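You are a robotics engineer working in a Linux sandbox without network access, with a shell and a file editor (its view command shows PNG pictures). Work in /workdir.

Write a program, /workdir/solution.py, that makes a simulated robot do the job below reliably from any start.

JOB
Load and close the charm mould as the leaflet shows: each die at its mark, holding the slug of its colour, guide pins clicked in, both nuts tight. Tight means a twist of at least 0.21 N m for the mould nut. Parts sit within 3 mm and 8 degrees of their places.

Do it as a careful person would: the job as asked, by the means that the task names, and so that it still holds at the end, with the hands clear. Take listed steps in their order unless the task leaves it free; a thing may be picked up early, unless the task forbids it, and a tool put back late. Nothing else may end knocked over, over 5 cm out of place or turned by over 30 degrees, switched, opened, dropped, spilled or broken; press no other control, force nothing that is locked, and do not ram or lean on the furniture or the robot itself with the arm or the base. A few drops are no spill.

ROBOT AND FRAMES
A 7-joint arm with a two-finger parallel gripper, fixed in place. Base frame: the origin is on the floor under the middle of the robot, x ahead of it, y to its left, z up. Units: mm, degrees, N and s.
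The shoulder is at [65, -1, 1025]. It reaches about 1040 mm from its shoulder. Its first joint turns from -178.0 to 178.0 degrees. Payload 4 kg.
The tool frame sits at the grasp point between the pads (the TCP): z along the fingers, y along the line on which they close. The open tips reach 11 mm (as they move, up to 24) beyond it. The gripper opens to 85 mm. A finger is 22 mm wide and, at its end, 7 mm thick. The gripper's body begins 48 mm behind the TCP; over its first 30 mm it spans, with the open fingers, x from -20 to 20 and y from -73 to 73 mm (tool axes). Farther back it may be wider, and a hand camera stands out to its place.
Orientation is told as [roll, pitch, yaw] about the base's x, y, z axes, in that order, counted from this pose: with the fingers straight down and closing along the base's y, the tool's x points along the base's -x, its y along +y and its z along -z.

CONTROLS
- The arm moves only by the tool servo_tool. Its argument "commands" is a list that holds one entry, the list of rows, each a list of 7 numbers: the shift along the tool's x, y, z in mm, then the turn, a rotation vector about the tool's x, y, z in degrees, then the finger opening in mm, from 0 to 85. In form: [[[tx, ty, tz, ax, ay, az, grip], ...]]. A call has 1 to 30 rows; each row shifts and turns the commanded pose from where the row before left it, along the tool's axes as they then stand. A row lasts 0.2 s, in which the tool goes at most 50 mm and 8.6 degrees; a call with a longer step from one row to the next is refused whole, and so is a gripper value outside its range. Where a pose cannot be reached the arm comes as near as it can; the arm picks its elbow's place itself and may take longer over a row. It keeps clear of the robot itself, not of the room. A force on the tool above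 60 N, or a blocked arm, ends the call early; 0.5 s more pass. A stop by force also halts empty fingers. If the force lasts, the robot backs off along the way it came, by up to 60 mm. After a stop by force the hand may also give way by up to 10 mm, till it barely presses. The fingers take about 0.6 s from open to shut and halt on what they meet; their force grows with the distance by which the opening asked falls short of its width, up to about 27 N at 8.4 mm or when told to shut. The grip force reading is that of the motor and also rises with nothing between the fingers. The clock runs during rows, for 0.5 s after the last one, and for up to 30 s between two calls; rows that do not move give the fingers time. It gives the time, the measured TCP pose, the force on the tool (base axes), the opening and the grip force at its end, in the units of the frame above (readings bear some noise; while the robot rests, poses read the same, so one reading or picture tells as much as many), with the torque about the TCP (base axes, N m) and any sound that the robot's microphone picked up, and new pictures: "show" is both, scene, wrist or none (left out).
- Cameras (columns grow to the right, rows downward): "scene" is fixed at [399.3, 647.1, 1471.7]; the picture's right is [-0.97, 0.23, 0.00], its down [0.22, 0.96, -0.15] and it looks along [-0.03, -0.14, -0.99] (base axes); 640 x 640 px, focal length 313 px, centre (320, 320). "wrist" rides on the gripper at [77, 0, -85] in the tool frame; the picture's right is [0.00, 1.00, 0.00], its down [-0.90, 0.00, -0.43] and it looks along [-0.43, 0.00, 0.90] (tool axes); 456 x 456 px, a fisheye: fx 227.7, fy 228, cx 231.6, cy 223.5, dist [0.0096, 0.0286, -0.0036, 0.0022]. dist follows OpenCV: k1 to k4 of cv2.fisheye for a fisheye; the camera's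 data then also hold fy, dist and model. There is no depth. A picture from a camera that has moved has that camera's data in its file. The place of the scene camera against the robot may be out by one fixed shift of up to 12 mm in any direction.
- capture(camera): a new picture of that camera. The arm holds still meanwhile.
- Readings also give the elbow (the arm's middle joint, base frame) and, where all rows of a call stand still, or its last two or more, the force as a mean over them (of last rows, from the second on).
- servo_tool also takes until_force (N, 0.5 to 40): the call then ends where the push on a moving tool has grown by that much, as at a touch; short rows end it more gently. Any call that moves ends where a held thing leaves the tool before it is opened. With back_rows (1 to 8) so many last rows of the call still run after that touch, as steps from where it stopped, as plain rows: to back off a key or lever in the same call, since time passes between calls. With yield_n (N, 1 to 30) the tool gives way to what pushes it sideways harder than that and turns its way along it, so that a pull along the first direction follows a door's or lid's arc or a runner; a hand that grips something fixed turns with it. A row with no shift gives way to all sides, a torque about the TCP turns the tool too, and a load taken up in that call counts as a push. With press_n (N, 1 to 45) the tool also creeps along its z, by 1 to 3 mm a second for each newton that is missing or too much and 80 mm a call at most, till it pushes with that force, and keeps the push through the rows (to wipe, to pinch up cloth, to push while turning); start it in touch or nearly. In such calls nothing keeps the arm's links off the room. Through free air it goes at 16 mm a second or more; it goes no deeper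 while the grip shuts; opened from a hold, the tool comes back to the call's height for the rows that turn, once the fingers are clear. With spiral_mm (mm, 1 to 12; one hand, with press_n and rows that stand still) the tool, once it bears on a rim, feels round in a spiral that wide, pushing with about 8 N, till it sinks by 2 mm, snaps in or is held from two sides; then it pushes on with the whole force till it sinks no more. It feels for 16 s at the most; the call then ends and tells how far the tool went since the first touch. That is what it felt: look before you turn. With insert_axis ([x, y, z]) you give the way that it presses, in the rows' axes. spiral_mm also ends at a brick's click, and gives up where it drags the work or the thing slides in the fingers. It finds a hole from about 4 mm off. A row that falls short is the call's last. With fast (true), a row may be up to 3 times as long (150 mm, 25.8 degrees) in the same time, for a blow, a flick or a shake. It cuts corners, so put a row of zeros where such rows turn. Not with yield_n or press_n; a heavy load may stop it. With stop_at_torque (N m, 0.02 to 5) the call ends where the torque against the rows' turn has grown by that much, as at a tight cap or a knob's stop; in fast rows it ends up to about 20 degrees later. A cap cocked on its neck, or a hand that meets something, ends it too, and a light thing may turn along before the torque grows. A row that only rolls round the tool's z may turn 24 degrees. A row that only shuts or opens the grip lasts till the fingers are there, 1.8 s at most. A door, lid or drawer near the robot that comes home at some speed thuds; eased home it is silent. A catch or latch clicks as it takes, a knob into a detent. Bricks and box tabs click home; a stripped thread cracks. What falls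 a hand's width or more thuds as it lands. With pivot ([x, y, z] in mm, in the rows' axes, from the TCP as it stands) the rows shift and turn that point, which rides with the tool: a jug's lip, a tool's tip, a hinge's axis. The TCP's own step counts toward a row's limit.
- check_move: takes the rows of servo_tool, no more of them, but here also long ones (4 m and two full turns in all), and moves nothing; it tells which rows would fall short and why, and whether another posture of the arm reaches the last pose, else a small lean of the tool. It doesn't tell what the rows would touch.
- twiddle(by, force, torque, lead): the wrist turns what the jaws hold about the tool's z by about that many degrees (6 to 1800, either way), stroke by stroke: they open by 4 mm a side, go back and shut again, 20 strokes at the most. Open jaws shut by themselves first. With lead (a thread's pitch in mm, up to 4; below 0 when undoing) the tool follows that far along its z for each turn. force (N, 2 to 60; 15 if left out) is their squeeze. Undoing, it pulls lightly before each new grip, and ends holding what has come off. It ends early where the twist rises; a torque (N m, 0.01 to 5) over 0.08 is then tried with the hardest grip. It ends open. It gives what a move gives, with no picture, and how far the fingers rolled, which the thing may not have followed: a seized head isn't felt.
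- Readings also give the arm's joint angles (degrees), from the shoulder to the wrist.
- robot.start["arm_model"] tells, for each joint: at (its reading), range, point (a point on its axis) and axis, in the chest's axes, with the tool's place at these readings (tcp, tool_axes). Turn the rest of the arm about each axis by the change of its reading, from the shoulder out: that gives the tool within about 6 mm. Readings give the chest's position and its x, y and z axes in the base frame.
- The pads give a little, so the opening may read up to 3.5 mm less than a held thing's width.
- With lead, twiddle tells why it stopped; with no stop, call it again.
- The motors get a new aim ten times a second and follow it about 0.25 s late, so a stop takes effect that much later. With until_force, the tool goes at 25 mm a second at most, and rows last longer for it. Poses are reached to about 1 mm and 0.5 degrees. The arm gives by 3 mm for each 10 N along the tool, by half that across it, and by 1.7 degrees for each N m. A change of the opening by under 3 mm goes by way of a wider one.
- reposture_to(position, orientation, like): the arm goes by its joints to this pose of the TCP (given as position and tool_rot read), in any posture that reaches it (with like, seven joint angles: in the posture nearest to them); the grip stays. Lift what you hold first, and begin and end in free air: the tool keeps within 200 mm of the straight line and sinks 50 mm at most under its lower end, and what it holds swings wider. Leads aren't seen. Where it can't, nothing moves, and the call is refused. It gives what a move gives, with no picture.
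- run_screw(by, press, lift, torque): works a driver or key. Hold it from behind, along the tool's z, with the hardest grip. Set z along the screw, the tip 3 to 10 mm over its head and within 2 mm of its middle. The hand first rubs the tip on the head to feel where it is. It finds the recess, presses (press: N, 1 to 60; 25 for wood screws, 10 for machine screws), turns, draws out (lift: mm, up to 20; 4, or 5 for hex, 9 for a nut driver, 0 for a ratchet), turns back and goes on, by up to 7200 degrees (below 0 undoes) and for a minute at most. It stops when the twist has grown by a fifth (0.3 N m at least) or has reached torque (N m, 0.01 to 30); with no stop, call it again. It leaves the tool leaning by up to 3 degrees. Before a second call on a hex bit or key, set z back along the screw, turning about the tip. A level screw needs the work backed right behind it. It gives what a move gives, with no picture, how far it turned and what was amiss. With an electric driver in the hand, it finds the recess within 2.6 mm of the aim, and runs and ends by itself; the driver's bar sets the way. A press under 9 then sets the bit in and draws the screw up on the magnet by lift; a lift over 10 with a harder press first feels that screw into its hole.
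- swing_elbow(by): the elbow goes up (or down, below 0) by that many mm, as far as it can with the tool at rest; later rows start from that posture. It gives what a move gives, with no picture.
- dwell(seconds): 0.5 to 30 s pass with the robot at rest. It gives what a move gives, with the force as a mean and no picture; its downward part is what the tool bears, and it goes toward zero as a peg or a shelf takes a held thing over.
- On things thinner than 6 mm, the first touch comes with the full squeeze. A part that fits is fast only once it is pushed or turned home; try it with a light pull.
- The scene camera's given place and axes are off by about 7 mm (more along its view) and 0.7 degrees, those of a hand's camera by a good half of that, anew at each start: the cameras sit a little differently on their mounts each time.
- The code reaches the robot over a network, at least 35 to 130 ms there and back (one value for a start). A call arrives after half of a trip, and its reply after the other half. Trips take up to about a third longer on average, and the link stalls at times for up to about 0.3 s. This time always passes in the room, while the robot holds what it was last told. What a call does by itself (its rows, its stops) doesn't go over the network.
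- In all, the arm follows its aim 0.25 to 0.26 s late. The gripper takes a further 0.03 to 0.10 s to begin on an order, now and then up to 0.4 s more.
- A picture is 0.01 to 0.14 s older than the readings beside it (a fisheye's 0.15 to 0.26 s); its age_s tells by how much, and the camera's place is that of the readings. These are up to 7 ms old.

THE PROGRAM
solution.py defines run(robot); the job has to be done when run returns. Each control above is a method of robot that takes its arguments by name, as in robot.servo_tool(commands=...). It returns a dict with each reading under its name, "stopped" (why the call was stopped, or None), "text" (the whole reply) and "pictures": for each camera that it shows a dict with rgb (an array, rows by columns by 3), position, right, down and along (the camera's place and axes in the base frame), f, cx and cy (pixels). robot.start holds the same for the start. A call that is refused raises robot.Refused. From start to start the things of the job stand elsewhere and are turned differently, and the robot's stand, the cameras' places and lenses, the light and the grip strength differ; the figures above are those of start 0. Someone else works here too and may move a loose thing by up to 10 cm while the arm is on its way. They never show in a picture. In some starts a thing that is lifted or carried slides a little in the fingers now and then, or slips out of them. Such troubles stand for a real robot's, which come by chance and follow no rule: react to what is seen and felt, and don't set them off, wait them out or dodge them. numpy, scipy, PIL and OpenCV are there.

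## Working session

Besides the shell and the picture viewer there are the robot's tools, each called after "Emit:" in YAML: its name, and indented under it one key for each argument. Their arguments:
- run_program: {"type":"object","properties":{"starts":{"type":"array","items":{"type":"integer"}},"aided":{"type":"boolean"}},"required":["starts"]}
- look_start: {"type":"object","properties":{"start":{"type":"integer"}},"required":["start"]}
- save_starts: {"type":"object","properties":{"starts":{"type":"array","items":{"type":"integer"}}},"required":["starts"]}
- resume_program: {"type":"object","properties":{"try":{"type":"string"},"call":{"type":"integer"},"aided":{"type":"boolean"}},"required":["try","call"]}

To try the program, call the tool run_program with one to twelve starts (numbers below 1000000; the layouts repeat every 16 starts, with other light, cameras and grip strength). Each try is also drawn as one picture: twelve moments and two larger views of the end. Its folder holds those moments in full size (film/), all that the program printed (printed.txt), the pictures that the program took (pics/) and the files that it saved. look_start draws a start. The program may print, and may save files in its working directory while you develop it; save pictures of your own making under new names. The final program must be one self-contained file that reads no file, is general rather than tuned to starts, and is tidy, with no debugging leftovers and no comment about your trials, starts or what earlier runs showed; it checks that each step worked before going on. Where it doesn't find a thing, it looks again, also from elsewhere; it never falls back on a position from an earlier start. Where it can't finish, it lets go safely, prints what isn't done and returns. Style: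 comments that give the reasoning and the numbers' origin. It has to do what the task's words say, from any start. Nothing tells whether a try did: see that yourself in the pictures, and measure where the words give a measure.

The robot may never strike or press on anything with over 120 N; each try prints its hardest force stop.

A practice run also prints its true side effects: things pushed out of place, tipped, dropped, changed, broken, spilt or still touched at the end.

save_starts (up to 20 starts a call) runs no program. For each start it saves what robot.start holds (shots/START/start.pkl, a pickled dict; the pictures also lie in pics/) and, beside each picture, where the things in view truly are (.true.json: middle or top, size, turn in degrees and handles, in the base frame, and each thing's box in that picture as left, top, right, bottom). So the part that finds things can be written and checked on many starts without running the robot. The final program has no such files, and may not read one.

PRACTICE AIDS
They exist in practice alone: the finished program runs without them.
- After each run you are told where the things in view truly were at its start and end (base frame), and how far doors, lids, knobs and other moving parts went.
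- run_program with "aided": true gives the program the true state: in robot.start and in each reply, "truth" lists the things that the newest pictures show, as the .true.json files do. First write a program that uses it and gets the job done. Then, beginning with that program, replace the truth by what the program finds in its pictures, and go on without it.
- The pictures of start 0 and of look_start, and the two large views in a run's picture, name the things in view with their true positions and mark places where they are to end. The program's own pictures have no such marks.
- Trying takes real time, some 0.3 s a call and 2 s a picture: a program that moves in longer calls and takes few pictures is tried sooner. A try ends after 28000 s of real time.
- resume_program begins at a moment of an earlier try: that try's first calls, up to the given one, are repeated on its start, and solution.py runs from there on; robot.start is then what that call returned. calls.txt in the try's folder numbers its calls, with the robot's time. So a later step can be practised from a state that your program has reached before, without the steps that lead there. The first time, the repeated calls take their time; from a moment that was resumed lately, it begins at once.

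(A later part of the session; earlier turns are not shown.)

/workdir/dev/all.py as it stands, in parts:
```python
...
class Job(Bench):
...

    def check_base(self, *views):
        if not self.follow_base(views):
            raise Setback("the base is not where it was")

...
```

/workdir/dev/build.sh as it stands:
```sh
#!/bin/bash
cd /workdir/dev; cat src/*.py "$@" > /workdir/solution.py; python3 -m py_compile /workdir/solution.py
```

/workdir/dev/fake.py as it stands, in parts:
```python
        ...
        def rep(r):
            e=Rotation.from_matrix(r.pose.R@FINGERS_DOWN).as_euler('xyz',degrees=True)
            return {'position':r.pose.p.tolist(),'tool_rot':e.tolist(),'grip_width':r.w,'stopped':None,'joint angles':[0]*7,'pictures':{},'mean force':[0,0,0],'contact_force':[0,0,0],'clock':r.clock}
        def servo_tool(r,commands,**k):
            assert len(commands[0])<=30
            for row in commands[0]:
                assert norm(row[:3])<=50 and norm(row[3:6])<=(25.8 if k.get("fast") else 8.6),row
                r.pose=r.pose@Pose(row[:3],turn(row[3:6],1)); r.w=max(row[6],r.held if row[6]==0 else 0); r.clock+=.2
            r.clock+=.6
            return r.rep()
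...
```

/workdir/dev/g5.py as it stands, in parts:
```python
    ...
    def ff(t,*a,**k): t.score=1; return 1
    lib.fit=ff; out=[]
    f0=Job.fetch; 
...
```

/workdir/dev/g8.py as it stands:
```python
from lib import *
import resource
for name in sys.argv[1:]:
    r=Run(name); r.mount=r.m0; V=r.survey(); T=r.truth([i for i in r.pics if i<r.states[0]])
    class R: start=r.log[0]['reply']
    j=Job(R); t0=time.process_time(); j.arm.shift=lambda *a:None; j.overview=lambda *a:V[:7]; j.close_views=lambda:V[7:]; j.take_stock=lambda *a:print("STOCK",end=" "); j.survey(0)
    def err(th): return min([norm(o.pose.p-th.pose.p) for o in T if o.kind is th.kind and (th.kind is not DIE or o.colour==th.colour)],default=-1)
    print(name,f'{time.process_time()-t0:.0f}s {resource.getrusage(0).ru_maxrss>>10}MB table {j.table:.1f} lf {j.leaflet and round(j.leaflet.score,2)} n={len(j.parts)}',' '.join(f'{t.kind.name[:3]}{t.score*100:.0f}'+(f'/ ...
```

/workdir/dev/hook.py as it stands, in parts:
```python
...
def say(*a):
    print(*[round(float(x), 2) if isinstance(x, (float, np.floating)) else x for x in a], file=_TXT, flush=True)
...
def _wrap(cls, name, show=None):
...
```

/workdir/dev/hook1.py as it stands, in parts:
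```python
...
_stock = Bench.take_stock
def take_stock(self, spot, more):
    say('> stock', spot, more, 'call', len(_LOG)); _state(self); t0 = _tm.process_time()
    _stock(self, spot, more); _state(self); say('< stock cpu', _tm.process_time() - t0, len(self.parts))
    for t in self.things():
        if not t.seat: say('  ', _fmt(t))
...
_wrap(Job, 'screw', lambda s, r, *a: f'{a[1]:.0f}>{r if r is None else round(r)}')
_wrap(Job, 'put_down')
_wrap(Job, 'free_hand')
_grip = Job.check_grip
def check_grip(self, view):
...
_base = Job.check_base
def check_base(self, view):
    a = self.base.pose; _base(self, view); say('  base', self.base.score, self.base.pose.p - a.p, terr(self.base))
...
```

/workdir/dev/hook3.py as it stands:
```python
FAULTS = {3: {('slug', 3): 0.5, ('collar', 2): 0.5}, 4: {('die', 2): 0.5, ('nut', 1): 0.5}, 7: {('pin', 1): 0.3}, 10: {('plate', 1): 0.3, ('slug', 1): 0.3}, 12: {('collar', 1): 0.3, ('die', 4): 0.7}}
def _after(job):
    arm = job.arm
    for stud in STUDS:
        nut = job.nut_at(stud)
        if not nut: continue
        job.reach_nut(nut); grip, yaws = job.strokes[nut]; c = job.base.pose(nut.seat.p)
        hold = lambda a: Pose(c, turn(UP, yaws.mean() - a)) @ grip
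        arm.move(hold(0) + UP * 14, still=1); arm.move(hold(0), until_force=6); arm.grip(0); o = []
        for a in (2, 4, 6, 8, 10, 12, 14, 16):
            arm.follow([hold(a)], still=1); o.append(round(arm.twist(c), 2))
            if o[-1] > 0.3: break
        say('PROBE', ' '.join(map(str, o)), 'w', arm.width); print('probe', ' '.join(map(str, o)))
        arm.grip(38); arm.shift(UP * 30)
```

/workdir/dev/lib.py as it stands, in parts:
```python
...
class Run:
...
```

```bash
cd /workdir/dev; wc -l hook*.py; grep -n "stock\|check_base\|dab" hook*.py; python3 dg.py 016_start99 | cut -c1-200 | tail -30; cat o1.txt; python3 - <<'E'
from lib import *
for n in ('016_start99','016_start103'):
    r=Run(n); print(r.states,[len([i for i in r.pics if a<i<b]) for a,b in zip(r.states,r.states[1:])])
E
```

```text
  58 hook.py
  47 hook1.py
  17 hook2.py
  14 hook3.py
 136 total
hook1.py:13:_stock = Bench.take_stock
hook1.py:14:def take_stock(self, spot, more):
hook1.py:15:    say('> stock', spot, more, 'call', len(_LOG)); _state(self); t0 = _tm.process_time()
hook1.py:16:    _stock(self, spot, more); _state(self); say('< stock cpu', _tm.process_time() - t0, len(self.parts))
hook1.py:19:Bench.take_stock = take_stock
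hook1.py:35:_base = Job.check_base
hook1.py:36:def check_base(self, view):
hook1.py:38:Job.check_base = check_base
 fetch yellow slug @86 lean 0 short 0.5 off 0.6 0.6 0.1
 fetch blue slug @100 lean 0
 INJECT slug 0.5 
 stock [337.55 536.67 790.99] 0 @108 15
 fetch blue slug @124 lean 12 short 0.3 off 0.4 1.4 0.6
 fetch green slug @139 lean 0 short -0.1 off 0.6 1.8 0.1
 fetch pin @152 lean 1 
 stock [402.58 468.24 790.99] 0 @162 15
 fetch pin @188 SETBACK the jaws did not close on the pin 
 stock [502.88 399.2 790.99] 1 @195 15
 fetch pin @222 SETBACK there is no room to grip the pin 
 stock [165.46 563.23 790.99] 2 @223 15
 fetch pin @239 SETBACK there is no room to grip the pin 
 stock [317.19 587.96 790.99] 3 @240 15
 fetch pin @257 SETBACK there is no room to grip the pin 
 stock [317.73 590.05 790.99] 4 @258 14
 fetch pin @286 lean 13 short 4.1 off 0.5 -1.0 1.2 
 stock [150.22 668.78 790.99] 0 @300 14 
 stock [ 2.91 688.15 790.99] 1 @328 15
 fetch pin @351 SETBACK there is no room to grip the pin 
 stock [513.69 210.69 790.99] 2 @352 15
 fetch pin @365 SETBACK there is no room to grip the pin 
 stock [317.31 589.54 790.99] 3 @366 15
 fetch pin @394 SETBACK there is no room to grip the pin 
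 stock [354.14 431.57 790.99] 4 @395 15
 fetch pin @421 SETBACK there is no room to grip the pin 
 stock [338.9 392.26 790.99] 5 @422 15
 fetch pin @438 SETBACK there is no room to grip the pin 
 stock [317.85 589.07 790.99] 6 @439 14 
END die[-72, -1, 2]t0 slu[-70, -1, 16]t0 die[-23, 0, 2]t0 slu[-23, -1, 16]t0 die[24, 0, 2]t0 slu[24, 1, 16]t180 die[72, 0, 2]t0 slu[72, 0, 16]t0 pla[306, -72, 9]t0 col[151, -203, -20]t0 col[204, -222,
n=15 bas77 pla70 slu79 nut88 nut89 col79 col72 pin81/t1 pin77 slu87
plate 1 [-46.  60.  19.] ['take plate lean 0 w 18 grip [ 0.   0.  31.1]', 'put lean 0 at [-45.  83.  50.]']
plate -1 [-46.  60.  19.] ['take plate lean 0 w 18 grip [ 0.   0.  31.1]', 'put lean 0 at [-45.  35.  50.]']
[18, 108, 123, 162, 187, 195, 221, 223, 238, 240, 256, 258, 285, 300, 326, 328, 350, 352, 364, 366, 393, 395, 420, 422, 437, 439, 467, 470] [25, 10, 10, 19, 1, 19, 0, 10, 0, 10, 0, 19, 4, 19, 0, 16, 0, 10, 0, 19, 0, 19, 0, 10, 0, 19, 1]
[20, 36, 37, 160, 174, 189, 203, 219, 248, 254, 257, 287, 303, 319, 331, 360, 362, 390, 392, 413, 420, 442, 449, 463, 467, 471] [10, 0, 33, 10, 3, 10, 3, 19, 1, 1, 22, 4, 10, 2, 19, 0, 19, 0, 16, 1, 16, 1, 10, 1, 1]
```

```bash
cd /workdir/dev; python3 - <<'E'
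s=open('hook1.py').read()
s=s.replace("def take_stock(self, spot, more):\n    say('> stock', spot, more,","def take_stock(self, more):\n    say('> stock', self.spot, more,").replace("_stock(self, spot, more); _state","_stock(self, more); _state")
s=s.replace("def check_base(self, view):\n    a = self.base.pose; _base(self, view);","def check_base(self, *views):\n    a = self.base.pose; _base(self, *views);")
s=s.replace("_wrap(Job, 'put_down')","_wrap(Job, 'put_down')\n_wrap(Job, 'dab')\n_wrap(Job, 'shift_plate')")
open('hook1.py','w').write(s)
E
grep -n "stock\|check_base\|dab" hook1.py
(python3 w23.py 016_start99:162 016_start99:300 > o1.txt 2>&1 &) ; python3 w23.py 016_start103:160 016_start103:189 016_start103:219; sleep 5; cat o1.txt
```

```text
13:_stock = Bench.take_stock
14:def take_stock(self, more):
15:    say('> stock', self.spot, more, 'call', len(_LOG)); _state(self); t0 = _tm.process_time()
16:    _stock(self, more); _state(self); say('< stock cpu', _tm.process_time() - t0, len(self.parts))
19:Bench.take_stock = take_stock
28:_wrap(Job, 'dab')
37:_base = Job.check_base
38:def check_base(self, *views):
40:Job.check_base = check_base
n=15 bas86 pla75 nut67 nut69 col78 col79 pin80 pin65/t90
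016_start103 [-11. 135.   1.] tilt 90 ['take pin lean 0 w 10 grip [-19.1   7.8  -0. ]', 'put lean 0 at [-41. -50.  30.]'] the pin had to be set aside first 8s
016_start103 [-11. 135.   1.] tilt 90 ['take pin lean 0 w 10 grip [-19.1   7.8  -0. ]', 'put lean 0 at [-41. -50.  30.]'] the pin had to be set aside first 8s
plate 1 [-46.  59.  18.] ['take plate lean 0 w 18 grip [ 0.   0.  31.1]', 'put lean 0 at [-45.  83.  50.]']
plate -1 [-46.  59.  18.] ['take plate lean 0 w 18 grip [ 0.   0.  31.1]', 'put lean 0 at [-45.  35.  50.]']
n=15 bas87 pla78 nut80 nut73 col86 col83 pin82/t1 pin64/t90
016_start103 [-108.  -49.   10.] tilt 90 ['take pin lean 22 w 10 grip [21.7  0.  27.2]'] fetched 2s
016_start103 [-108.  -49.   10.] tilt 90 ['take pin lean 22 w 10 grip [21.7  0.  27.2]'] fetched 2s
plate 1 [-46.  60.  18.] ['take plate lean 0 w 18 grip [ 0.   0.  31.1]', 'put lean 0 at [-45.  82.  50.]']
plate -1 [-46.  60.  18.] ['take plate lean 0 w 18 grip [ 0.   0.  31.1]', 'put lean 0 at [-45.  35.  50.]']
n=15 bas73 pla75 nut77 nut76 col84 col80 pin83 pin65/t90
016_start103 [-369.  174.   28.] tilt 90 [] there was no room to grip the pin 6s
016_start103 [-369.  174.   28.] tilt 90 [] there was no room to grip the pin 5s
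plate 1 [-45.  60.  18.] ['take plate lean 0 w 18 grip [ 0.   0.  31.1]', 'put lean 0 at [-45.  82.  50.]']
plate -1 [-45.  60.  18.] ['take plate lean 0 w 18 grip [ 0.   0.  31.1]', 'put lean 0 at [-45.  35.  50.]']
n=15 bas75 pla77 nut82 nut81 col81 col77 pin82 pin82/t90
016_start99 [-7. 10. 10.] tilt 90 ['take pin lean 15 w 56 grip [19.6 14.5  0. ]', 'put lean 15 at [ 39. -54.  29.]'] the pin had to be set aside first 7s
016_start99 [-7. 10. 10.] tilt 90 ['take pin lean 18 w 10 grip [26.1  0.  24.1]'] fetched 2s
plate 1 [-46.  60.  18.] ['take plate lean 0 w 18 grip [ 0.   0.  31.1]', 'put lean 0 at [-45.  82.  50.]']
plate -1 [-46.  60.  18.] ['take plate lean 0 w 18 grip [ 0.   0.  31.1]', 'put lean 0 at [-45.  34.  50.]']
n=15 bas76 pla75 nut73 nut86 col89 col85 pin78/t90
016_start99 [-12.  19.  10.] tilt 90 ['take plate lean 0 w 18 grip [ 0.   0.  31.1]', 'put lean 0 at [-45.  82.  50.]'] there was no room to grip the pin 8s
016_start99 [-12.  19.  10.] tilt 90 ['take plate lean 0 w 18 grip [ 0.   0.  31.1]', 'put lean 0 at [-45.  82.  50.]'] there was no room to grip the pin 8s
plate 1 [-46.  60.  19.] ['take plate lean 0 w 18 grip [ 0.   0.  31.1]', 'put lean 0 at [-45.  82.  50.]']
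plate -1 [-46.  60.  19.] ['take plate lean 0 w 18 grip [ 0.   0.  31.1]', 'put lean 0 at [-45.  34.  50.]']
```

```bash
cd /workdir/dev; cat fake.py; python3 -c "import pyflakes" ; ls /workdir/shots | head -20; (timeout 500 python3 g5.py 3 2>&1 | tail -8)
```

```text
# kinematic stand-in to catch coding errors in planner/job code without the simulator
from lib import *
import json
def fake_robot(s):
    st=pickle.load(open(f'/workdir/shots/{s}/start.pkl','rb'))
    class R:
        start=st
        class Refused(Exception): pass
        def __init__(r): r.pose=tool_pose(st); r.w=85; r.clock=0; r.held=0
        def rep(r):
            e=Rotation.from_matrix(r.pose.R@FINGERS_DOWN).as_euler('xyz',degrees=True)
            return {'position':r.pose.p.tolist(),'tool_rot':e.tolist(),'grip_width':r.w,'stopped':None,'joint angles':[0]*7,'pictures':{},'mean force':[0,0,0],'contact_force':[0,0,0],'clock':r.clock}
        def servo_tool(r,commands,**k):
            assert len(commands[0])<=30
            for row in commands[0]:
                assert norm(row[:3])<=50 and norm(row[3:6])<=(25.8 if k.get("fast") else 8.6),row
                r.pose=r.pose@Pose(row[:3],turn(row[3:6],1)); r.w=max(row[6],r.held if row[6]==0 else 0); r.clock+=.2
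            r.clock+=.6
            return r.rep()
    return R()
0
1
10
11
12
13
14
15
2
3
4
5
6
7
8
9
    view = self.travel(thing.pose @ grip + UP * 45, opening=width + room)
  File "/workdir/dev/all.py", line 1133, in travel
    arm.square_elbow()
    ~~~~~~~~~~~~~~~~^^
  File "/workdir/dev/all.py", line 227, in square_elbow
    self.reply = self.robot.reposture_to(position=self.reply["position"], orientation=self.reply["tool_rot"],
                 ^^^^^^^^^^^^^^^^^^^^^^^
AttributeError: 'R' object has no attribute 'reposture_to'Traceback (most recent call last):
  File "<string>", line 1, in <module>
    import pyflakes
ModuleNotFoundError: No module named 'pyflakes'
```

```bash
cd /workdir/dev; (timeout 550 python3 g8.py 016_start99 016_start103 016_start106 015_start86 > o1.txt 2>&1 &) ; timeout 550 python3 g8.py 016_start108 016_start100 015_start89 014_start72; sleep 10; cat o1.txt
```

```text
016_start108 47s 523MB table 780.4 lf 0.83 n=15 bas90 pin83 pin82 pla83 die91/t24 die87 die88 die74 slu86 slu87 slu85 slu79 nut91 nut78 col88 col88
016_start100 38s 523MB table 779.6 lf 0.62 n=15 bas80 pin79 pin74 pla76 die80 die80 die85 die83 slu87 slu81 slu77 slu79 nut81 nut76 col86 col85
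015_start89 57s 523MB table 780.4 lf 0.72 n=15 bas81 pin79 pin63 pla75 die89/t22 die82 die85 die72 slu89 slu81 slu86 slu66 nut75 nut73 col91 col88
014_start72 67s 523MB table 780.4 lf 0.83 n=15 bas88 pin79 pin78 pla80 die90 die89 die91/t24 die87 slu86 slu85 slu89 slu79 nut85 nut80/t24 col93 col89
```

```bash
cd /workdir/dev; cat o1.txt; python3 - <<'E'
s=open('fake.py').read()
s=s.replace("        def servo_tool(","        def reposture_to(r,**k): return r.rep()\n        def servo_tool(").replace("'contact_force':[0,0,0],","'contact_force':[0,0,0],'ft_torque':[0,0,0],")
open('fake.py','w').write(s)
s=open('g5.py').read()
s=s.replace("lib.fit=ff;","lib.fit=ff; j.check_grip=lambda v:None; j.follow_base=lambda v:True; j.confirm=lambda t,seat,v:setattr(t,'seat',seat);")
open('g5.py','w').write(s)
E
timeout 500 python3 g5.py 3 2>&1 | tail -8
```

```text
3 644 die l0 0s | die l0 0s | die l0 0s | die l0 0s | slu l0 1s | slu l0 1s | slu l0 1s | slu l0 1s | pin l0 2s | pin l12 1s | pla l0 0s | col l0 1s | col l0 1s | nut l0 1s | scr1872 | STROKE l0 225.0 | nut l0 2s | scr1872 | STROKE l0 225.0 | scr135 | scr135 | STROKE l0 225.0 | STROKE l0 225.0 | scr-173 | scr-317 | STROKE l0 225.0 | STROKE l0 225.0 | scr135 | scr135 | STROKE l0 225.0 | STROKE l0 225.0
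```

```bash
cd /workdir/dev; cat o1.txt; rm -rf src_v5; cp -r src src_v5; python3 - <<'E'
s=open('hook3.py').read()
i=s.index('FAULTS ='); j=s.index('\n',i)
s=s[:i]+"FAULTS = {3: {('slug', 3): 0.5, ('pin', 2): 0.4}, 7: {('pin', 1): 0.3}, 10: {('plate', 1): 0.3, ('slug', 1): 0.3}, 12: {('collar', 1): 0.3, ('die', 4): 0.7}, 15: {('nut', 1): 0.5}}"+s[j:]
open('hook3.py','w').write(s)
E
./build.sh hook.py hook1.py hook2.py hook3.py
```

```text
016_start99 37s 518MB table 781.0 lf 0.71 n=15 bas81 pin78 pin77 pla75 die84 die82 die82 die73 slu84 slu83 slu86 slu76 nut86 nut85 col88 col86
016_start103 83s 539MB table 780.7 lf 0.64 n=15 bas86 pin81 pin72 pla76 die81/t17 die82/t23 die77 die85/t24 slu86 slu82 slu88 slu78 nut77 nut65 col83 col82
016_start106 59s 539MB table 778.8 lf 0.78 n=15 bas86 pin82 pin81/t1 pla79 die87 die79 die82 die80/t21 slu87 slu74 slu83 slu70 nut81 nut81 col86 col80
015_start86 61s 539MB table 780.5 lf 0.59 n=15 bas84 pin86 pin77 pla76 die82 die85 die86/t19 die73 slu87 slu86 slu89 slu80 nut86 nut81 col88 col85/t90
```

Emit:
run_program:
  starts: [115,119,122,124,111,118]
  aided: true

```text
start 115: the program ran to its end; ended at 1355 s after 692 calls; force stops 0; side effects: none; picture: runs/017_start115/film.png
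truly, at the start (base frame, mm): mould base middle [246.0, 616.0, 822.0], turned -16.0 degrees; heart die middle [435.0, 329.0, 800.0], turned -46.0 degrees; plastic slug middle [421.0, 451.0, 796.0], turned -45.0 degrees; star die middle [349.0, 444.0, 800.0], turned -45.0 degrees; plastic slug middle [495.0, 378.0, 796.0], turned -45.0 degrees; flower die middle [485.0, 308.0, 800.0], turned -45.0 degrees; plastic slug middle [384.0, 488.0, 796.0], turned -45.0 degrees; butterfly die middle [394.0, 399.0, 800.0], turned -45.0 degrees; plastic slug middle [458.0, 415.0, 796.0], turned -45.0 degrees; pressure plate middle [520.0, 463.0, 814.0], turned -45.0 degrees; steel collar middle [335.0, 379.0, 785.0], turned -122.0 degrees; steel collar middle [381.0, 346.0, 785.0], turned -121.0 degrees; guide pin middle [661.0, 336.0, 817.0], turned -45.0 degrees; mould nut middle [462.0, 247.0, 785.0], turned -64.0 degrees; guide pin middle [622.0, 297.0, 817.0], turned -45.0 degrees; mould nut middle [515.0, 194.0, 785.0], turned -89.0 degrees
truly, at the end (base frame, mm): mould base middle [246.0, 614.0, 822.0], turned -15.0 degrees; pressure plate middle [247.0, 615.0, 844.0], turned -15.0 degrees; steel collar middle [134.0, 628.0, 842.0], turned -126.0 degrees; guide pin middle [345.0, 566.0, 824.0], turned -64.0 degrees; mould nut middle [134.0, 627.0, 852.0], turned -96.0 degrees; guide pin middle [147.0, 662.0, 824.0], turned -46.0 degrees; mould nut middle [359.0, 600.0, 852.0], turned -145.0 degrees; rose charm middle [530.0, 694.0, 785.0], turned -45.0 degrees; heart charm middle [559.0, 645.0, 785.0], turned -45.0 degrees; star charm middle [586.0, 688.0, 784.0], turned -45.0 degrees; bottle top middle [285.0, 849.0, 791.0], turned -22.0 degrees; mould parts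 board middle [509.0, 389.0, 791.0], turned -45.0 degrees; flower charm middle [590.0, 729.0, 783.0], turned -45.0 degrees; bottle top middle [310.0, 875.0, 791.0], turned 24.0 degrees; flower charm middle [614.0, 713.0, 783.0], turned -45.0 degrees; bottle top middle [258.0, 876.0, 791.0], turned -45.0 degrees
Setback: the blue slug slipped out.
Setback: the blue slug had to be set aside first.
Setback: the blue slug had to be set aside first.
Setback: the pin slipped out.
Setback: the nut does not go in.
probe 0.07 0.04 -0.02 -0.03 -0.04 -0.0 0.15 0.26
probe -0.06 0.16 0.3 0.36

start 119: the program ran to its end; ended at 1292 s after 658 calls; force stops 0; side effects: none; picture: runs/017_start119/film.png
truly, at the start (base frame, mm): mould base middle [224.0, 672.0, 822.0], turned -131.0 degrees; heart die middle [347.0, 320.0, 797.0], turned -105.0 degrees; plastic slug middle [351.0, 451.0, 796.0], turned -45.0 degrees; star die middle [224.0, 458.0, 796.0], turned -57.0 degrees; plastic slug middle [424.0, 378.0, 796.0], turned -45.0 degrees; flower die middle [414.0, 308.0, 800.0], turned -45.0 degrees; plastic slug middle [299.0, 496.0, 796.0], turned -59.0 degrees; butterfly die middle [298.0, 369.0, 797.0], turned 128.0 degrees; plastic slug middle [387.0, 415.0, 796.0], turned -45.0 degrees; pressure plate middle [449.0, 463.0, 814.0], turned -45.0 degrees; steel collar middle [636.0, 354.0, 785.0], turned -149.0 degrees; steel collar middle [390.0, 246.0, 785.0], turned -159.0 degrees; guide pin middle [590.0, 336.0, 817.0], turned -45.0 degrees; mould nut middle [461.0, 267.0, 794.0], turned -45.0 degrees; guide pin middle [551.0, 297.0, 817.0], turned -45.0 degrees; mould nut middle [443.0, 214.0, 785.0], turned -166.0 degrees
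truly, at the end (base frame, mm): mould base middle [229.0, 673.0, 822.0], turned -133.0 degrees; pressure plate middle [228.0, 673.0, 844.0], turned -133.0 degrees; guide pin middle [317.0, 738.0, 825.0], turned 31.0 degrees; mould nut middle [293.0, 766.0, 854.0], turned -91.0 degrees; guide pin middle [140.0, 608.0, 824.0], turned -43.0 degrees; mould nut middle [164.0, 579.0, 852.0], turned 169.0 degrees; bottle top middle [214.0, 849.0, 791.0], turned -22.0 degrees; bottle top middle [187.0, 876.0, 791.0], turned -45.0 degrees; bottle top middle [239.0, 875.0, 791.0], turned 24.0 degrees; steel cap dish middle [226.0, 888.0, 789.0], turned -45.0 degrees; rose charm middle [460.0, 694.0, 785.0], turned -45.0 degrees; bottle top middle [212.0, 902.0, 791.0], turned 1.0 degrees; heart charm middle [488.0, 645.0, 785.0], turned -45.0 degrees; bottle top middle [265.0, 900.0, 791.0], turned 70.0 degrees; mould parts board middle [438.0, 389.0, 791.0], turned -45.0 degrees; flower charm middle [434.0, 816.0, 817.0], turned -47.0 degrees
Setback: the pin slipped out.
Setback: the pin slipped out.
Setback: the pin had to be set aside first.
probe -0.16 -0.08 0.11 0.25 0.38
probe 0.13 0.03 0.07 0.03 -0.04 -0.05 -0.01 0.22

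start 122: the program ran to its end; ended at 1227 s after 564 calls; force stops 0; side effects: none; picture: runs/017_start122/film.png
truly, at the start (base frame, mm): mould base middle [169.0, 569.0, 822.0], turned 29.0 degrees; heart die middle [445.0, 213.0, 800.0], turned 173.0 degrees; plastic slug middle [386.0, 345.0, 796.0], turned -45.0 degrees; star die middle [298.0, 279.0, 791.0], turned -165.0 degrees; plastic slug middle [460.0, 272.0, 796.0], turned -45.0 degrees; flower die middle [464.0, 107.0, 791.0], turned 158.0 degrees; plastic slug middle [349.0, 382.0, 796.0], turned -45.0 degrees; butterfly die middle [362.0, 240.0, 798.0], turned 68.0 degrees; plastic slug middle [423.0, 308.0, 796.0], turned -45.0 degrees; pressure plate middle [484.0, 357.0, 814.0], turned -45.0 degrees; steel collar middle [280.0, 418.0, 785.0], turned 101.0 degrees; steel collar middle [650.0, 270.0, 785.0], turned 26.0 degrees; guide pin middle [626.0, 230.0, 817.0], turned -45.0 degrees; mould nut middle [496.0, 161.0, 794.0], turned -45.0 degrees; guide pin middle [587.0, 191.0, 817.0], turned -45.0 degrees; mould nut middle [537.0, 120.0, 794.0], turned -45.0 degrees
truly, at the end (base frame, mm): mould base middle [168.0, 569.0, 822.0], turned 29.0 degrees; pressure plate middle [168.0, 568.0, 844.0], turned -151.0 degrees; mould nut middle [259.0, 638.0, 852.0], turned -93.0 degrees; bottle top middle [249.0, 743.0, 791.0], turned -22.0 degrees; bottle top middle [275.0, 769.0, 791.0], turned 24.0 degrees; bottle top middle [222.0, 770.0, 791.0], turned -45.0 degrees; steel cap dish middle [261.0, 782.0, 789.0], turned -45.0 degrees; bottle top middle [248.0, 796.0, 791.0], turned 1.0 degrees; bottle top middle [300.0, 794.0, 791.0], turned 70.0 degrees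; bottle top middle [273.0, 821.0, 791.0], turned 47.0 degrees; flower charm middle [461.0, 731.0, 816.0], turned -59.0 degrees; flower charm middle [470.0, 710.0, 817.0], turned -47.0 degrees; freeform charm middle [467.0, 722.0, 809.0], turned -45.0 degrees; freeform charm middle [478.0, 700.0, 809.0], turned -45.0 degrees; flower charm middle [485.0, 695.0, 816.0], turned -44.0 degrees; heart charm middle [468.0, 753.0, 816.0], turned -45.0 degrees
Setback: the red slug slipped out.
Setback: the jaws did not close on the red slug.
Setback: the red slug had to be set aside first.
slid yellow slug [-0.   0.  -3.2] err[-0.5 -0.8 -0.8] tilt 0/0
Setback: the plate slipped out.
probe 0.4
probe 0.35

start 124: the program ran to its end; ended at 1152 s after 618 calls; force stops 0; side effects: none; picture: runs/017_start124/film.png
truly, at the start (base frame, mm): mould base middle [320.0, 569.0, 822.0], turned 30.0 degrees; heart die middle [471.0, 215.0, 796.0], turned 136.0 degrees; plastic slug middle [469.0, 340.0, 796.0], turned 177.0 degrees; star die middle [396.0, 339.0, 800.0], turned -44.0 degrees; plastic slug middle [544.0, 276.0, 796.0], turned -44.0 degrees; flower die middle [522.0, 187.0, 800.0], turned 126.0 degrees; plastic slug middle [431.0, 384.0, 796.0], turned -44.0 degrees; butterfly die middle [442.0, 281.0, 800.0], turned -10.0 degrees; plastic slug middle [519.0, 316.0, 796.0], turned 66.0 degrees; pressure plate middle [566.0, 362.0, 814.0], turned -44.0 degrees; steel collar middle [315.0, 384.0, 785.0], turned -4.0 degrees; steel collar middle [368.0, 414.0, 785.0], turned -36.0 degrees; guide pin middle [711.0, 238.0, 817.0], turned -44.0 degrees; mould nut middle [550.0, 95.0, 785.0], turned -158.0 degrees; guide pin middle [673.0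, 198.0, 817.0], turned -44.0 degrees; mould nut middle [625.0, 126.0, 794.0], turned -44.0 degrees
truly, at the end (base frame, mm): mould base middle [348.0, 511.0, 822.0], turned -3.0 degrees; pressure plate middle [347.0, 511.0, 844.0], turned 177.0 degrees; steel collar middle [235.0, 501.0, 842.0], turned -12.0 degrees; guide pin middle [454.0, 485.0, 825.0], turned -62.0 degrees; mould nut middle [235.0, 500.0, 852.0], turned 127.0 degrees; guide pin middle [241.0, 538.0, 824.0], turned -77.0 degrees; mould nut middle [460.0, 521.0, 853.0], turned -119.0 degrees; rose charm middle [566.0, 587.0, 785.0], turned -45.0 degrees; heart charm middle [594.0, 539.0, 785.0], turned -45.0 degrees; star charm middle [621.0, 582.0, 784.0], turned -45.0 degrees; flower charm middle [556.0, 695.0, 816.0], turned -44.0 degrees; freeform charm middle [549.0, 700.0, 809.0], turned -45.0 degrees; flower charm middle [540.0, 710.0, 817.0], turned -47.0 degrees; flower charm middle [577.0, 691.0, 809.0], turned -44.0 degrees; flower charm middle [625.0, 623.0, 783.0], turned -45.0 degrees; pebble charm middle [569.0, 709.0, 808.0], turned -45.0 degrees
Setback: the green die slipped out.
Setback: the collar slipped out.
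Setback: the base is not where it was.
probe 0.03 0.15 0.36
probe 0.34

start 111: the program ran to its end; ended at 977 s after 533 calls; force stops 0; side effects: none; picture: runs/017_start111/film.png
truly, at the start (base frame, mm): mould base middle [243.0, 579.0, 822.0], turned -131.0 degrees; heart die middle [369.0, 283.0, 800.0], turned -45.0 degrees; plastic slug middle [370.0, 385.0, 796.0], turned -60.0 degrees; star die middle [228.0, 399.0, 791.0], turned -44.0 degrees; plastic slug middle [424.0, 307.0, 796.0], turned -45.0 degrees; flower die middle [414.0, 238.0, 800.0], turned -45.0 degrees; plastic slug middle [314.0, 417.0, 796.0], turned -45.0 degrees; butterfly die middle [310.0, 312.0, 800.0], turned -132.0 degrees; plastic slug middle [387.0, 344.0, 796.0], turned -45.0 degrees; pressure plate middle [449.0, 393.0, 814.0], turned -45.0 degrees; steel collar middle [461.0, 270.0, 794.0], turned -45.0 degrees; steel collar middle [551.0, 279.0, 794.0], turned 127.0 degrees; guide pin middle [590.0, 265.0, 817.0], turned -45.0 degrees; mould nut middle [398.0, 162.0, 785.0], turned 39.0 degrees; guide pin middle [551.0, 226.0, 817.0], turned -45.0 degrees; mould nut middle [454.0, 113.0, 785.0], turned -115.0 degrees
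truly, at the end (base frame, mm): mould base middle [244.0, 579.0, 822.0], turned -132.0 degrees; pressure plate middle [244.0, 579.0, 844.0], turned -133.0 degrees; guide pin middle [156.0, 513.0, 824.0], turned -40.0 degrees; mould nut middle [181.0, 485.0, 852.0], turned -153.0 degrees; mould parts board middle [438.0, 318.0, 791.0], turned -45.0 degrees; rose charm middle [460.0, 623.0, 785.0], turned -45.0 degrees; steel cap dish middle [226.0, 818.0, 789.0], turned -45.0 degrees; leaflet middle [-37.0, 781.0, 913.0], turned -38.0 degrees; white tub middle [473.0, 768.0, 800.0], turned -45.0 degrees
Setback: the nut slipped out.
probe 0.29 0.32
probe 0.16 0.07 0.03 -0.02 -0.07 -0.12 -0.12 -0.11

start 118: the program ran to its end; ended at 1475 s after 753 calls; force stops 0; side effects: none; picture: runs/017_start118/film.png
truly, at the start (base frame, mm): mould base middle [286.0, 619.0, 822.0], turned 11.0 degrees; heart die middle [358.0, 280.0, 791.0], turned -26.0 degrees; plastic slug middle [386.0, 416.0, 796.0], turned -45.0 degrees; star die middle [314.0, 409.0, 800.0], turned -45.0 degrees; plastic slug middle [459.0, 342.0, 796.0], turned -45.0 degrees; flower die middle [421.0, 236.0, 796.0], turned -24.0 degrees; plastic slug middle [331.0, 454.0, 796.0], turned 47.0 degrees; butterfly die middle [305.0, 340.0, 791.0], turned 47.0 degrees; plastic slug middle [423.0, 379.0, 796.0], turned -45.0 degrees; pressure plate middle [484.0, 428.0, 814.0], turned -45.0 degrees; steel collar middle [575.0, 294.0, 794.0], turned 40.0 degrees; steel collar middle [634.0, 353.0, 789.0], turned 124.0 degrees; guide pin middle [626.0, 301.0, 817.0], turned -45.0 degrees; mould nut middle [496.0, 232.0, 794.0], turned -45.0 degrees; guide pin middle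 [587.0, 262.0, 817.0], turned -45.0 degrees; mould nut middle [484.0, 158.0, 785.0], turned -175.0 degrees
truly, at the end (base frame, mm): mould base middle [292.0, 599.0, 822.0], turned 1.0 degrees; pressure plate middle [292.0, 600.0, 844.0], turned -179.0 degrees; guide pin middle [401.0, 581.0, 825.0], turned -44.0 degrees; mould nut middle [180.0, 579.0, 852.0], turned -100.0 degrees; guide pin middle [184.0, 617.0, 824.0], turned -58.0 degrees; mould nut middle [404.0, 618.0, 853.0], turned 138.0 degrees; rose charm middle [495.0, 658.0, 785.0], turned -45.0 degrees; heart charm middle [523.0, 610.0, 785.0], turned -45.0 degrees; flower charm middle [485.0, 766.0, 816.0], turned -44.0 degrees; freeform charm middle [478.0, 771.0, 809.0], turned -45.0 degrees; star charm middle [551.0, 653.0, 784.0], turned -45.0 degrees; flower charm middle [470.0, 781.0, 817.0], turned -47.0 degrees; flower charm middle [506.0, 762.0, 809.0], turned -44.0 degrees; flower charm middle [555.0, 694.0, 783.0], turned -45.0 degrees; freeform charm middle [467.0, 793.0, 809.0], turned -45.0 degrees; pebble charm middle [498.0, 780.0, 808.0], turned -45.0 degrees
Setback: the green slug does not go in.
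Setback: the collar had to be set aside first.
Setback: the collar had to be set aside first.
Setback: the collar slipped out.
Setback: the base is not where it was.
probe 0.09 -0.02 -0.04 -0.1 -0.13 0.13 0.32
probe 0.42
```

```bash
cd /workdir/dev; for s in 115 119 122 124 111 118; do echo "== $s"; grep END /workdir/runs/017_start$s/dbg.txt; done; python3 dg.py 017_start124 | cut -c1-220; python3 dg.py 017_start118 | cut -c1-220
```

```text
== 115
END die[-72, 0, 2]t0 slu[-72, 0, 16]t0 die[-24, 0, 2]t0 slu[-24, 0, 16]t0 die[24, 0, 2]t0 slu[24, 0, 16]t180 die[72, 0, 2]t0 slu[71, -1, 16]t0 pla[1, 1, 39]t0 col[113, 17, 36]t0 pin[108, -21, 19]t0 nut[-112, -16, 47]t0 pin[-108, 21, 19]t0 nut[113, 16, 47]t0
== 119
END die[-73, -1, 3]t0 slu[-72, 0, 17]t0 die[-24, -1, 3]t0 slu[-24, 1, 17]t0 die[23, 0, 3]t0 slu[23, 1, 17]t0 die[71, 0, 3]t0 slu[72, 0, 16]t0 pla[1, -1, 39]t0 col[112, 17, 36]t0 col[-111, -17, 38]t0 pin[-108, 19, 20]t180 nut[-112, -18, 49]t0 pin[108, -20, 19]t0 nut[112, 17, 47]t0
== 122
END die[-72, 1, 2]t0 die[-24, 1, 2]t0 die[24, -1, 2]t0 die[73, 0, 2]t0 pla[0, -1, 39]t0 pin[108, -21, 19]t0 nut[-112, -16, 47]t0 pin[-107, 21, 19]t0 nut[113, 16, 47]t0
== 124
END die[-72, 1, 3]t0 slu[-71, 0, 17]t0 die[-24, 1, 3]t0 slu[-24, 2, 17]t0 die[23, 0, 3]t0 slu[23, 1, 17]t0 die[72, 0, 3]t0 slu[72, 0, 17]t0 pla[-1, 1, 39]t0 col[-112, -16, 37]t0 col[111, 17, 37]t0 pin[107, -19, 20]t0 nut[-112, -17, 47]t0 pin[-108, 21, 19]t1 nut[111, 17, 48]t0
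== 111
END die[-72, -1, 3]t0 die[-23, -1, 3]t0 die[25, -1, 3]t0 die[72, 0, 3]t0 pla[1, -1, 39]t0 col[-111, -18, 38]t0 pin[-108, 18, 20]t1 nut[-111, -18, 49]t0 pin[108, -20, 19]t1 nut[112, 17, 47]t0
== 118
END die[-72, -1, 3]t0 slu[-73, -1, 17]t0 die[-23, 0, 3]t0 slu[-24, -1, 17]t0 die[24, 1, 3]t0 slu[24, 1, 17]t0 die[72, 0, 3]t0 slu[72, 0, 17]t0 pla[0, 1, 39]t0 col[-112, -17, 37]t0 col[111, 18, 37]t0 pin[109, -20, 20]t0 nut[-112, -18, 47]t0 pin[-108, 20, 19]t0 nut[112, 17, 48]t0

 fetch red die @20 lean 26 short 0.7 off 0.3 0.2 0.6
 fetch yellow die @33 lean 0 short 0.8 off 0.5 2.1 0.7
 fetch blue die @45 lean 0 short 0.8 off 0.7 1.4 0.4
 fetch green die @76 lean 0
 INJECT die 0.7 
 stock [418.19 402.39 844.95] 0 @85 15
 fetch green die @100 lean 0 short 0.7 off 0.6 0.9 0.6
 fetch red slug @114 lean 0 short 0.8 off 0.2 -0.2 0.3
 fetch yellow slug @127 lean 0 short 0.9 off 0.9 1.0 0.5
 fetch blue slug @140 lean 0 short 1.1 off 1.2 2.5 0.1
 fetch green slug @153 lean 0 short 1.1 off 0.9 1.2 0.0
 fetch pin @165 lean 1 short 6.5 off 0.6 1.2 1.4
 fetch pin @179 lean 12 short 5.5 off 0.5 -1.0 1.2
 fetch plate @194 lean 0 short -0.2 off 1.3 -0.2 0.2
 fetch collar @207 lean 0
 INJECT collar 0.3 
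 stock [306.86 398.52 845.94] 0 @216 15
 fetch collar @231 lean 0 short 0.6 off 0.9 0.1 0.1
 fetch collar @244 lean 12 short 0.3 off 0.6 1.7 0.2
 fetch nut @268 lean 0 short 1.1 off 0.6 0.3 0.3
 reach_nut nut @280 lean 0 225 1872>None
 reach_nut nut @328 lean 0 225 play 1.19
 fetch nut @341 lean 12 short 0.2 off 0.7 -0.7 0.3
 reach_nut nut @355 lean 12 135 1872>None
 reach_nut nut @428 lean 12 135 play 0.40
 reach_nut nut @442 lean 0 225 135>None
 reach_nut nut @451 lean 12 135 135>None
 reach_nut nut @459 lean 0 225 135>None
 reach_nut nut @467 lean 12 135 135>None
 reach_nut nut @475 lean 0 225 135>84
 reach_nut nut @497 lean 12 135 135>40
 reach_nut nut @515 lean 0 225 135>37
 reach_nut nut @535 SETBACK the base is not where it was SETBACK the base is not where it was 
 stock [409.15 640.73 861.39] 0 @537 15
 reach_nut nut @553 lean 0 225 135>29
 reach_nut nut @568 lean 0 135 135>15
 reach_nut nut @580 lean 0 225 play 0.19
 reach_nut nut @592 lean 0 135 play -0.31 
END die[-72, 1, 3]t0 slu[-71, 0, 17]t0 die[-24, 1, 3]t0 slu[-24, 2, 17]t0 die[23, 0, 3]t0 slu[23, 1, 17]t0 die[72, 0, 3]t0 slu[72, 0, 17]t0 pla[-1, 1, 39]t0 col[-112, -16, 37]t0 col[111, 17, 37]t0 pin[107, -19, 20]t0 nut
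 reach_nut nut @609 lean 0 225
 reach_nut nut @618 lean 0 135

 fetch red die @23 lean 0 short 1.3 off 0.5 0.4 0.4
 fetch yellow die @35 lean 0 short 1.0 off 0.7 1.0 1.2
 fetch blue die @48 lean 19 short 0.4 off 0.5 1.1 1.3
 fetch green die @61 lean 0 short 1.4 off 0.5 1.5 1.5
 fetch red slug @76 lean 0 short 1.1 off 0.5 1.3 0.3
 fetch yellow slug @89 lean 0 short 1.3 off 0.6 0.7 0.0
 fetch blue slug @101 lean 0 short 1.1 off 0.6 0.9 0.5
 fetch green slug @114 lean 12 short 3.1 short 2.9 short 3.0 
 stock [423.67 381.02 828.02] 0 @239 15
 fetch green slug @257 lean 12 short 1.4 off 1.2 1.8 0.3
 fetch pin @269 lean 0 short 6.7 off 0.1 -0.8 0.9
 fetch pin @283 lean 13 short 6.1 off 0.3 0.2 0.6
 fetch plate @297 lean 0 short -0.1 off 0.6 -0.2 0.3
 fetch collar @312 lean 0 short 0.6 off 0.1 1.2 0.1
 fetch collar @326 SETBACK the collar had to be set aside first 
 stock [422.1 407.12 831.74] 0 @340 15
 fetch collar @358 SETBACK the collar had to be set aside first 
 stock [363.8 392.92 835.5 ] 1 @372 15
 fetch collar @390 lean 8 
 stock [373.72 514.31 865.51] 2 @398 15
 fetch collar @416 lean 12 short 1.0 off 0.7 1.2 0.3
 fetch nut @429 lean 0 short 0.6 off 0.5 0.2 0.1
 reach_nut nut @442 lean 0 225 1872>None
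 reach_nut nut @490 lean 0 225 play 1.19
 fetch nut @501 lean 12 short 0.6 off 1.1 -0.3 0.2
 reach_nut nut @514 lean 22 135 1872>None
 reach_nut nut @587 lean 22 135 play 0.61
 reach_nut nut @600 lean 0 225 135>None
 reach_nut nut @609 lean 22 135 135>None
 reach_nut nut @617 lean 0 225 135>None
 reach_nut nut @625 lean 22 135 135>None
 reach_nut nut @633 lean 0 225 135>62
 reach_nut nut @648 SETBACK the base is not where it was SETBACK the base is not where it was 
 stock [389.88 658.15 860.37] 0 @650 15
 reach_nut nut @666 lean 0 225 135>38
 reach_nut nut @685 lean 12 135 135>67
 reach_nut nut @709 lean 0 225 135>6
 reach_nut nut @718 lean 0 225 play -0.01
 reach_nut nut @730 lean 12 135 play -0.40 
END die[-72, -1, 3]t0 slu[-73, -1, 17]t0 die[-23, 0, 3]t0 slu[-24, -1, 17]t0 die[24, 1, 3]t0 slu[24, 1, 17]t0 die[72, 0, 3]t0 slu[72, 0, 17]t0 pla[0, 1, 39]t0 col[-112, -17, 37]t0 col[111, 18, 37]t0 pin[109, -20, 20]t0 n
 reach_nut nut @746 lean 0 225
 reach_nut nut @759 lean 12 135
```

```bash
cd /workdir/dev; python3 dg.py 017_start124 475 537 T | cut -c1-200
```

```text
 [475] 926.9 11 [230.5,495.9,908.5] [0.0,0.0,-116.5] F [-0.03,-0.51,0.27] T [0.01,0.01,0.03] w 37.2 PIC
 base 0.94 [ 0.17 1.03 -0.01] err[ 0.8 -0.2 1.3] tilt 0/0 yaw-0.0
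< reach_nut cpu 0.21 lean 0 225
 [476] 930.5 15 [232.0,500.4,889.4] [0.0,0.0,-4.0] F [-0.1,-0.9,-0.5] T [-0.01,-0.01,0.01] w 37.2 
 [477] 931.6 1 {uf6} [230.8,499.4,874.4] [0.0,0.1,-4.0] F [-0.1,0.2,-0.2] T [0.0,0.04,-0.02] w 37.2 
 [478] 932.5 1 [231.3,499.8,874.9] [0.0,0.0,-4.1] F [-0.1,-0.69,0.38] T [-0.02,0.05,-0.01] w 28.0 
 [479] 934.9 18 {fast: False,sat0.22} [231.5,499.9,875.0] [-0.1,0.1,-42.5] F [0.0,-2.5,0.8] T [-0.07,-0.02,-0.08] w 28.0 {STOP6 the torque grew by the} 
 [480] 935.8 2 [231.6,499.9,875.0] [-0.1,0.1,-46.9] F [0.5,-1.0,-0.1] T [-0.09,0.05,0.24] w 28.0 
 [481] 936.8 2 [231.6,499.9,875.0] [-0.1,0.2,-49.2] F [-1.7,-1.6,3.6] T [-0.01,0.02,0.3] w 28.0 
 [482] 937.7 2 [231.6,500.0,875.0] [-0.1,-0.1,-51.9] F [-1.3,2.1,0.9] T [0.05,0.07,0.28] w 28.0 
 [483] 938.6 2 [231.8,499.8,875.0] [-0.2,0.0,-54.1] F [-1.5,1.1,3.2] T [-0.02,0.11,0.23] w 28.0 
 [484] 939.6 2 [231.9,499.5,874.7] [-0.1,0.3,-56.8] F [0.0,-0.3,0.9] T [0.03,0.05,0.27] w 28.0 
 [485] 940.5 2 [231.9,499.4,874.7] [0.0,0.0,-59.4] F [0.0,-1.4,1.3] T [-0.06,-0.05,0.26] w 28.0 
 [486] 941.5 2 [231.9,499.6,874.7] [0.0,-0.1,-62.0] F [-0.6,-1.1,0.9] T [-0.04,0.04,0.15] w 28.0 
 [487] 942.4 2 [231.7,499.9,874.7] [-0.1,0.0,-64.5] F [-0.6,-1.6,-0.5] T [0.0,0.01,0.17] w 27.2 
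 [488] 943.3 2 [231.9,499.5,874.7] [-0.2,0.0,-66.9] F [-1.8,-1.5,0.4] T [0.01,0.09,0.13] w 27.2 
 [489] 945.0 2 [231.9,499.1,874.8] [0.0,0.0,-72.5] F [-1.1,-2.8,-0.8] T [0.01,-0.04,-0.08] w 27.3 
 [490] 946.0 2 [231.9,500.1,875.1] [-0.2,-0.2,-77.6] F [-0.6,-0.4,0.4] T [-0.02,0.04,-0.09] w 26.4 
 [491] 946.9 2 [231.8,500.1,875.2] [0.0,0.0,-81.8] F [-0.4,-0.3,-0.4] T [-0.04,0.05,0.29] w 25.8 
 [492] 947.8 2 [231.8,500.1,875.2] [0.0,0.1,-84.3] F [-1.6,1.0,-1.3] T [-0.01,-0.01,0.33] w 25.8 
 [493] 948.8 2 [231.9,500.0,875.2] [0.0,0.1,-86.8] F [-0.5,0.1,0.4] T [0.02,0.09,0.37] w 25.8 
 [494] 950.5 1 [231.9,499.5,874.7] [0.0,0.0,-87.4] F [-0.06,0.13,-0.62] T [0.02,0.01,0.03] w 37.2 
 [495] 951.2 1 {fast: False} [231.5,498.0,888.9] [0.0,0.1,-87.4] F [0.0,0.1,1.1] T [-0.01,-0.01,-0.01] w 37.2 
 [496] 951.9 1 [232.2,499.4,902.2] [0.0,0.1,-87.4] F [-0.7,0.7,-0.3] T [0.0,0.0,0.01] w 37.2 
< screw cpu 0.3 135>84
 [497] 952.8 1 [232.7,500.1,908.5] [0.0,0.1,-87.4] F [-0.3,0.0,0.4] T [-0.01,-0.01,-0.02] w 37.2 
 [498] 955.1 9 [409.4,639.7,910.0] [-0.2,11.9,-118.4] F [0.11,0.34,0.28] T [-0.01,0.03,-0.03] w 37.2 PIC
 base 0.88 [-0.5 -0.99 0.01] err[ 0.3 -1.1 1.3] tilt 0/0 yaw0.3
< reach_nut cpu 0.23 lean 12 135
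 [499] 957.9 10 [408.8,639.9,889.3] [0.1,12.0,-51.0] F [0.4,-0.2,-0.2] T [0.04,-0.02,0.01] w 37.2 
 [500] 959.0 1 {uf6} [409.3,639.6,875.4] [0.0,12.0,-51.0] F [0.6,0.2,0.0] T [-0.02,-0.02,0.02] w 37.2 
 [501] 959.9 1 [409.8,639.6,876.0] [0.1,12.0,-51.0] F [-0.05,0.46,0.04] T [0.04,0.01,-0.01] w 26.0 
 [502] 961.2 18 {fast: False,sat0.22} [409.3,639.3,876.0] [0.2,12.1,-66.4] F [0.9,1.0,1.1] T [-0.01,-0.08,-0.12] w 25.4 {STOP3 the torque grew by the} 
 [503] 962.1 2 [409.1,639.4,875.8] [0.2,12.1,-70.8] F [0.7,1.2,1.8] T [0.13,-0.12,0.22] w 26.0 
 [504] 963.1 2 [409.2,639.0,875.7] [0.1,12.0,-73.3] F [1.5,2.4,1.2] T [0.12,-0.1,0.26] w 26.0 
 [505] 964.0 2 [409.2,638.9,875.7] [0.2,12.1,-75.9] F [0.8,0.2,2.8] T [0.01,-0.04,0.2] w 26.0 
 [506] 965.0 2 [409.1,638.9,875.7] [0.1,11.9,-78.3] F [0.7,1.9,3.4] T [-0.06,-0.05,0.24] w 26.0 
 [507] 965.9 2 [409.0,638.9,875.7] [0.1,11.9,-80.9] F [-0.4,1.2,3.1] T [0.02,0.03,0.21] w 26.0 
 [508] 966.8 2 [409.0,638.9,875.7] [0.1,12.0,-83.4] F [0.5,1.9,2.5] T [0.03,-0.02,0.27] w 26.0 
 [509] 967.8 2 [409.2,638.8,875.8] [0.1,12.0,-85.8] F [0.8,-0.1,4.5] T [0.0,0.06,0.19] w 26.0 
 [510] 968.7 2 [409.1,638.8,875.8] [0.1,12.0,-88.4] F [2.4,0.5,3.7] T [0.05,0.05,0.25] w 26.0 
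 [511] 969.7 2 [409.0,638.8,875.8] [0.2,12.0,-90.8] F [1.4,0.2,2.5] T [-0.03,-0.06,0.35] w 26.0 
 [512] 970.6 1 [407.8,639.2,874.7] [0.2,12.0,-91.3] F [0.28,-0.11,0.32] T [0.01,0.04,-0.02] w 37.2 
 [513] 971.3 1 {fast: False} [408.2,639.5,888.2] [0.2,12.0,-91.3] F [0.0,0.7,-0.2] T [0.03,0.02,0.02] w 37.2 
 [514] 972.1 1 [409.0,638.4,903.1] [0.2,12.0,-91.3] F [1.0,0.5,-0.5] T [0.01,0.01,0.01] w 37.2 
< screw cpu 0.32 135>40
 [515] 974.5 9 [232.0,500.0,906.7] [0.0,0.2,-116.2] F [-0.13,-0.16,0.11] T [0.0,0.01,-0.01] w 37.2 PIC
 base 0.93 [0.35 0.61 0. ] err[0.6 0.5 1.3] tilt 0/0 yaw-0.2
< reach_nut cpu 0.29 lean 0 225
 [516] 978.2 15 [233.0,500.4,888.8] [-0.1,0.0,-3.4] F [-0.5,0.1,-0.5] T [0.02,-0.01,-0.03] w 37.2 
 [517] 979.3 1 {uf6} [232.5,498.5,875.7] [-0.1,-0.1,-3.6] F [0.5,-0.3,0.4] T [-0.02,0.0,0.01] w 37.2 
 [518] 980.3 1 [231.7,499.5,875.7] [0.0,-0.1,-3.5] F [0.34,0.43,0.33] T [-0.13,0.02,0.07] w 26.7 
 [519] 981.1 18 {fast: False,sat0.22} [231.9,499.1,875.6] [0.0,-0.1,-3.9] F [0.6,0.4,-0.8] T [0.04,0.0,0.02] w 26.7 {STOP2 the torque grew by the} 
 [520] 982.0 2 [231.3,499.2,875.6] [-0.1,0.0,-8.3] F [-2.4,-3.2,2.5] T [-0.02,0.01,0.18] w 26.7 
 [521] 983.0 2 [231.8,499.4,875.5] [-0.3,0.1,-11.1] F [-1.5,-3.0,2.5] T [0.12,-0.08,0.23] w 26.7 
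 [522] 983.9 2 [232.5,499.5,875.6] [-0.4,0.0,-13.5] F [0.1,-2.6,1.0] T [0.12,-0.19,0.25] w 26.7 
 [523] 984.8 2 [233.0,499.6,875.6] [-0.4,-0.2,-16.0] F [-0.7,-1.6,1.0] T [-0.22,0.03,0.18] w 26.7 
 [524] 985.8 2 [233.1,500.0,875.6] [-0.3,0.0,-18.3] F [1.7,-2.5,0.1] T [0.06,-0.16,0.26] w 26.7 
 [525] 986.7 2 [233.4,500.2,875.6] [-0.3,-0.2,-21.2] F [2.6,-1.7,0.2] T [-0.23,0.04,0.23] w 26.7 
 [526] 987.6 2 [234.0,500.2,875.4] [-0.2,0.1,-23.6] F [2.7,-0.8,0.5] T [-0.08,0.03,0.03] w 26.7 
 [527] 988.6 2 [234.0,500.5,875.4] [-0.3,-0.2,-28.8] F [3.5,-1.2,0.8] T [-0.05,-0.12,0.23] w 26.7 
 [528] 989.5 2 [233.9,500.7,875.3] [-0.3,-0.4,-31.0] F [3.3,-1.1,0.1] T [-0.09,-0.01,0.2] w 26.7 
 [529] 990.5 2 [233.6,500.7,875.6] [0.0,-0.2,-33.8] F [2.7,-1.2,-0.5] T [-0.09,0.09,0.13] w 26.7 
 [530] 991.4 2 [234.1,500.5,875.6] [0.1,0.0,-38.3] F [2.9,-0.5,-0.1] T [-0.02,-0.05,0.35] w 27.2 
 [531] 992.3 2 [233.7,501.0,875.5] [0.2,-0.2,-40.6] F [2.5,-1.9,0.6] T [-0.09,-0.01,0.47] w 27.2 
 [532] 993.3 1 [231.4,500.3,875.7] [0.2,-0.2,-41.2] F [0.76,-0.03,0.06] T [-0.04,0.04,0.0] w 37.1 
 [533] 994.0 1 {fast: False} [232.5,499.1,888.1] [0.2,-0.2,-41.2] F [0.3,-0.2,-0.4] T [0.02,-0.04,-0.01] w 37.1 
 [534] 994.8 1 [231.9,497.7,902.5] [0.2,-0.1,-41.2] F [0.2,-1.0,0.4] T [0.02,0.02,0.06] w 37.1 
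< screw cpu 0.38 135>37
 [535] 999.2 19 [408.7,640.2,906.9] [0.0,12.1,-118.5] F [0.42,0.37,0.01] T [0.03,-0.03,0.0] w 37.1 PIC
< reach_nut SETBACK the base is not where it was
< screw SETBACK the base is not where it was
 [536] 1000.8 1 [408.2,639.3,909.7] [0.0,12.1,-118.5] F [-0.6,0.3,0.1] T [-0.01,-0.03,0.02] w 37.1 
< free_hand cpu 0.01 
```

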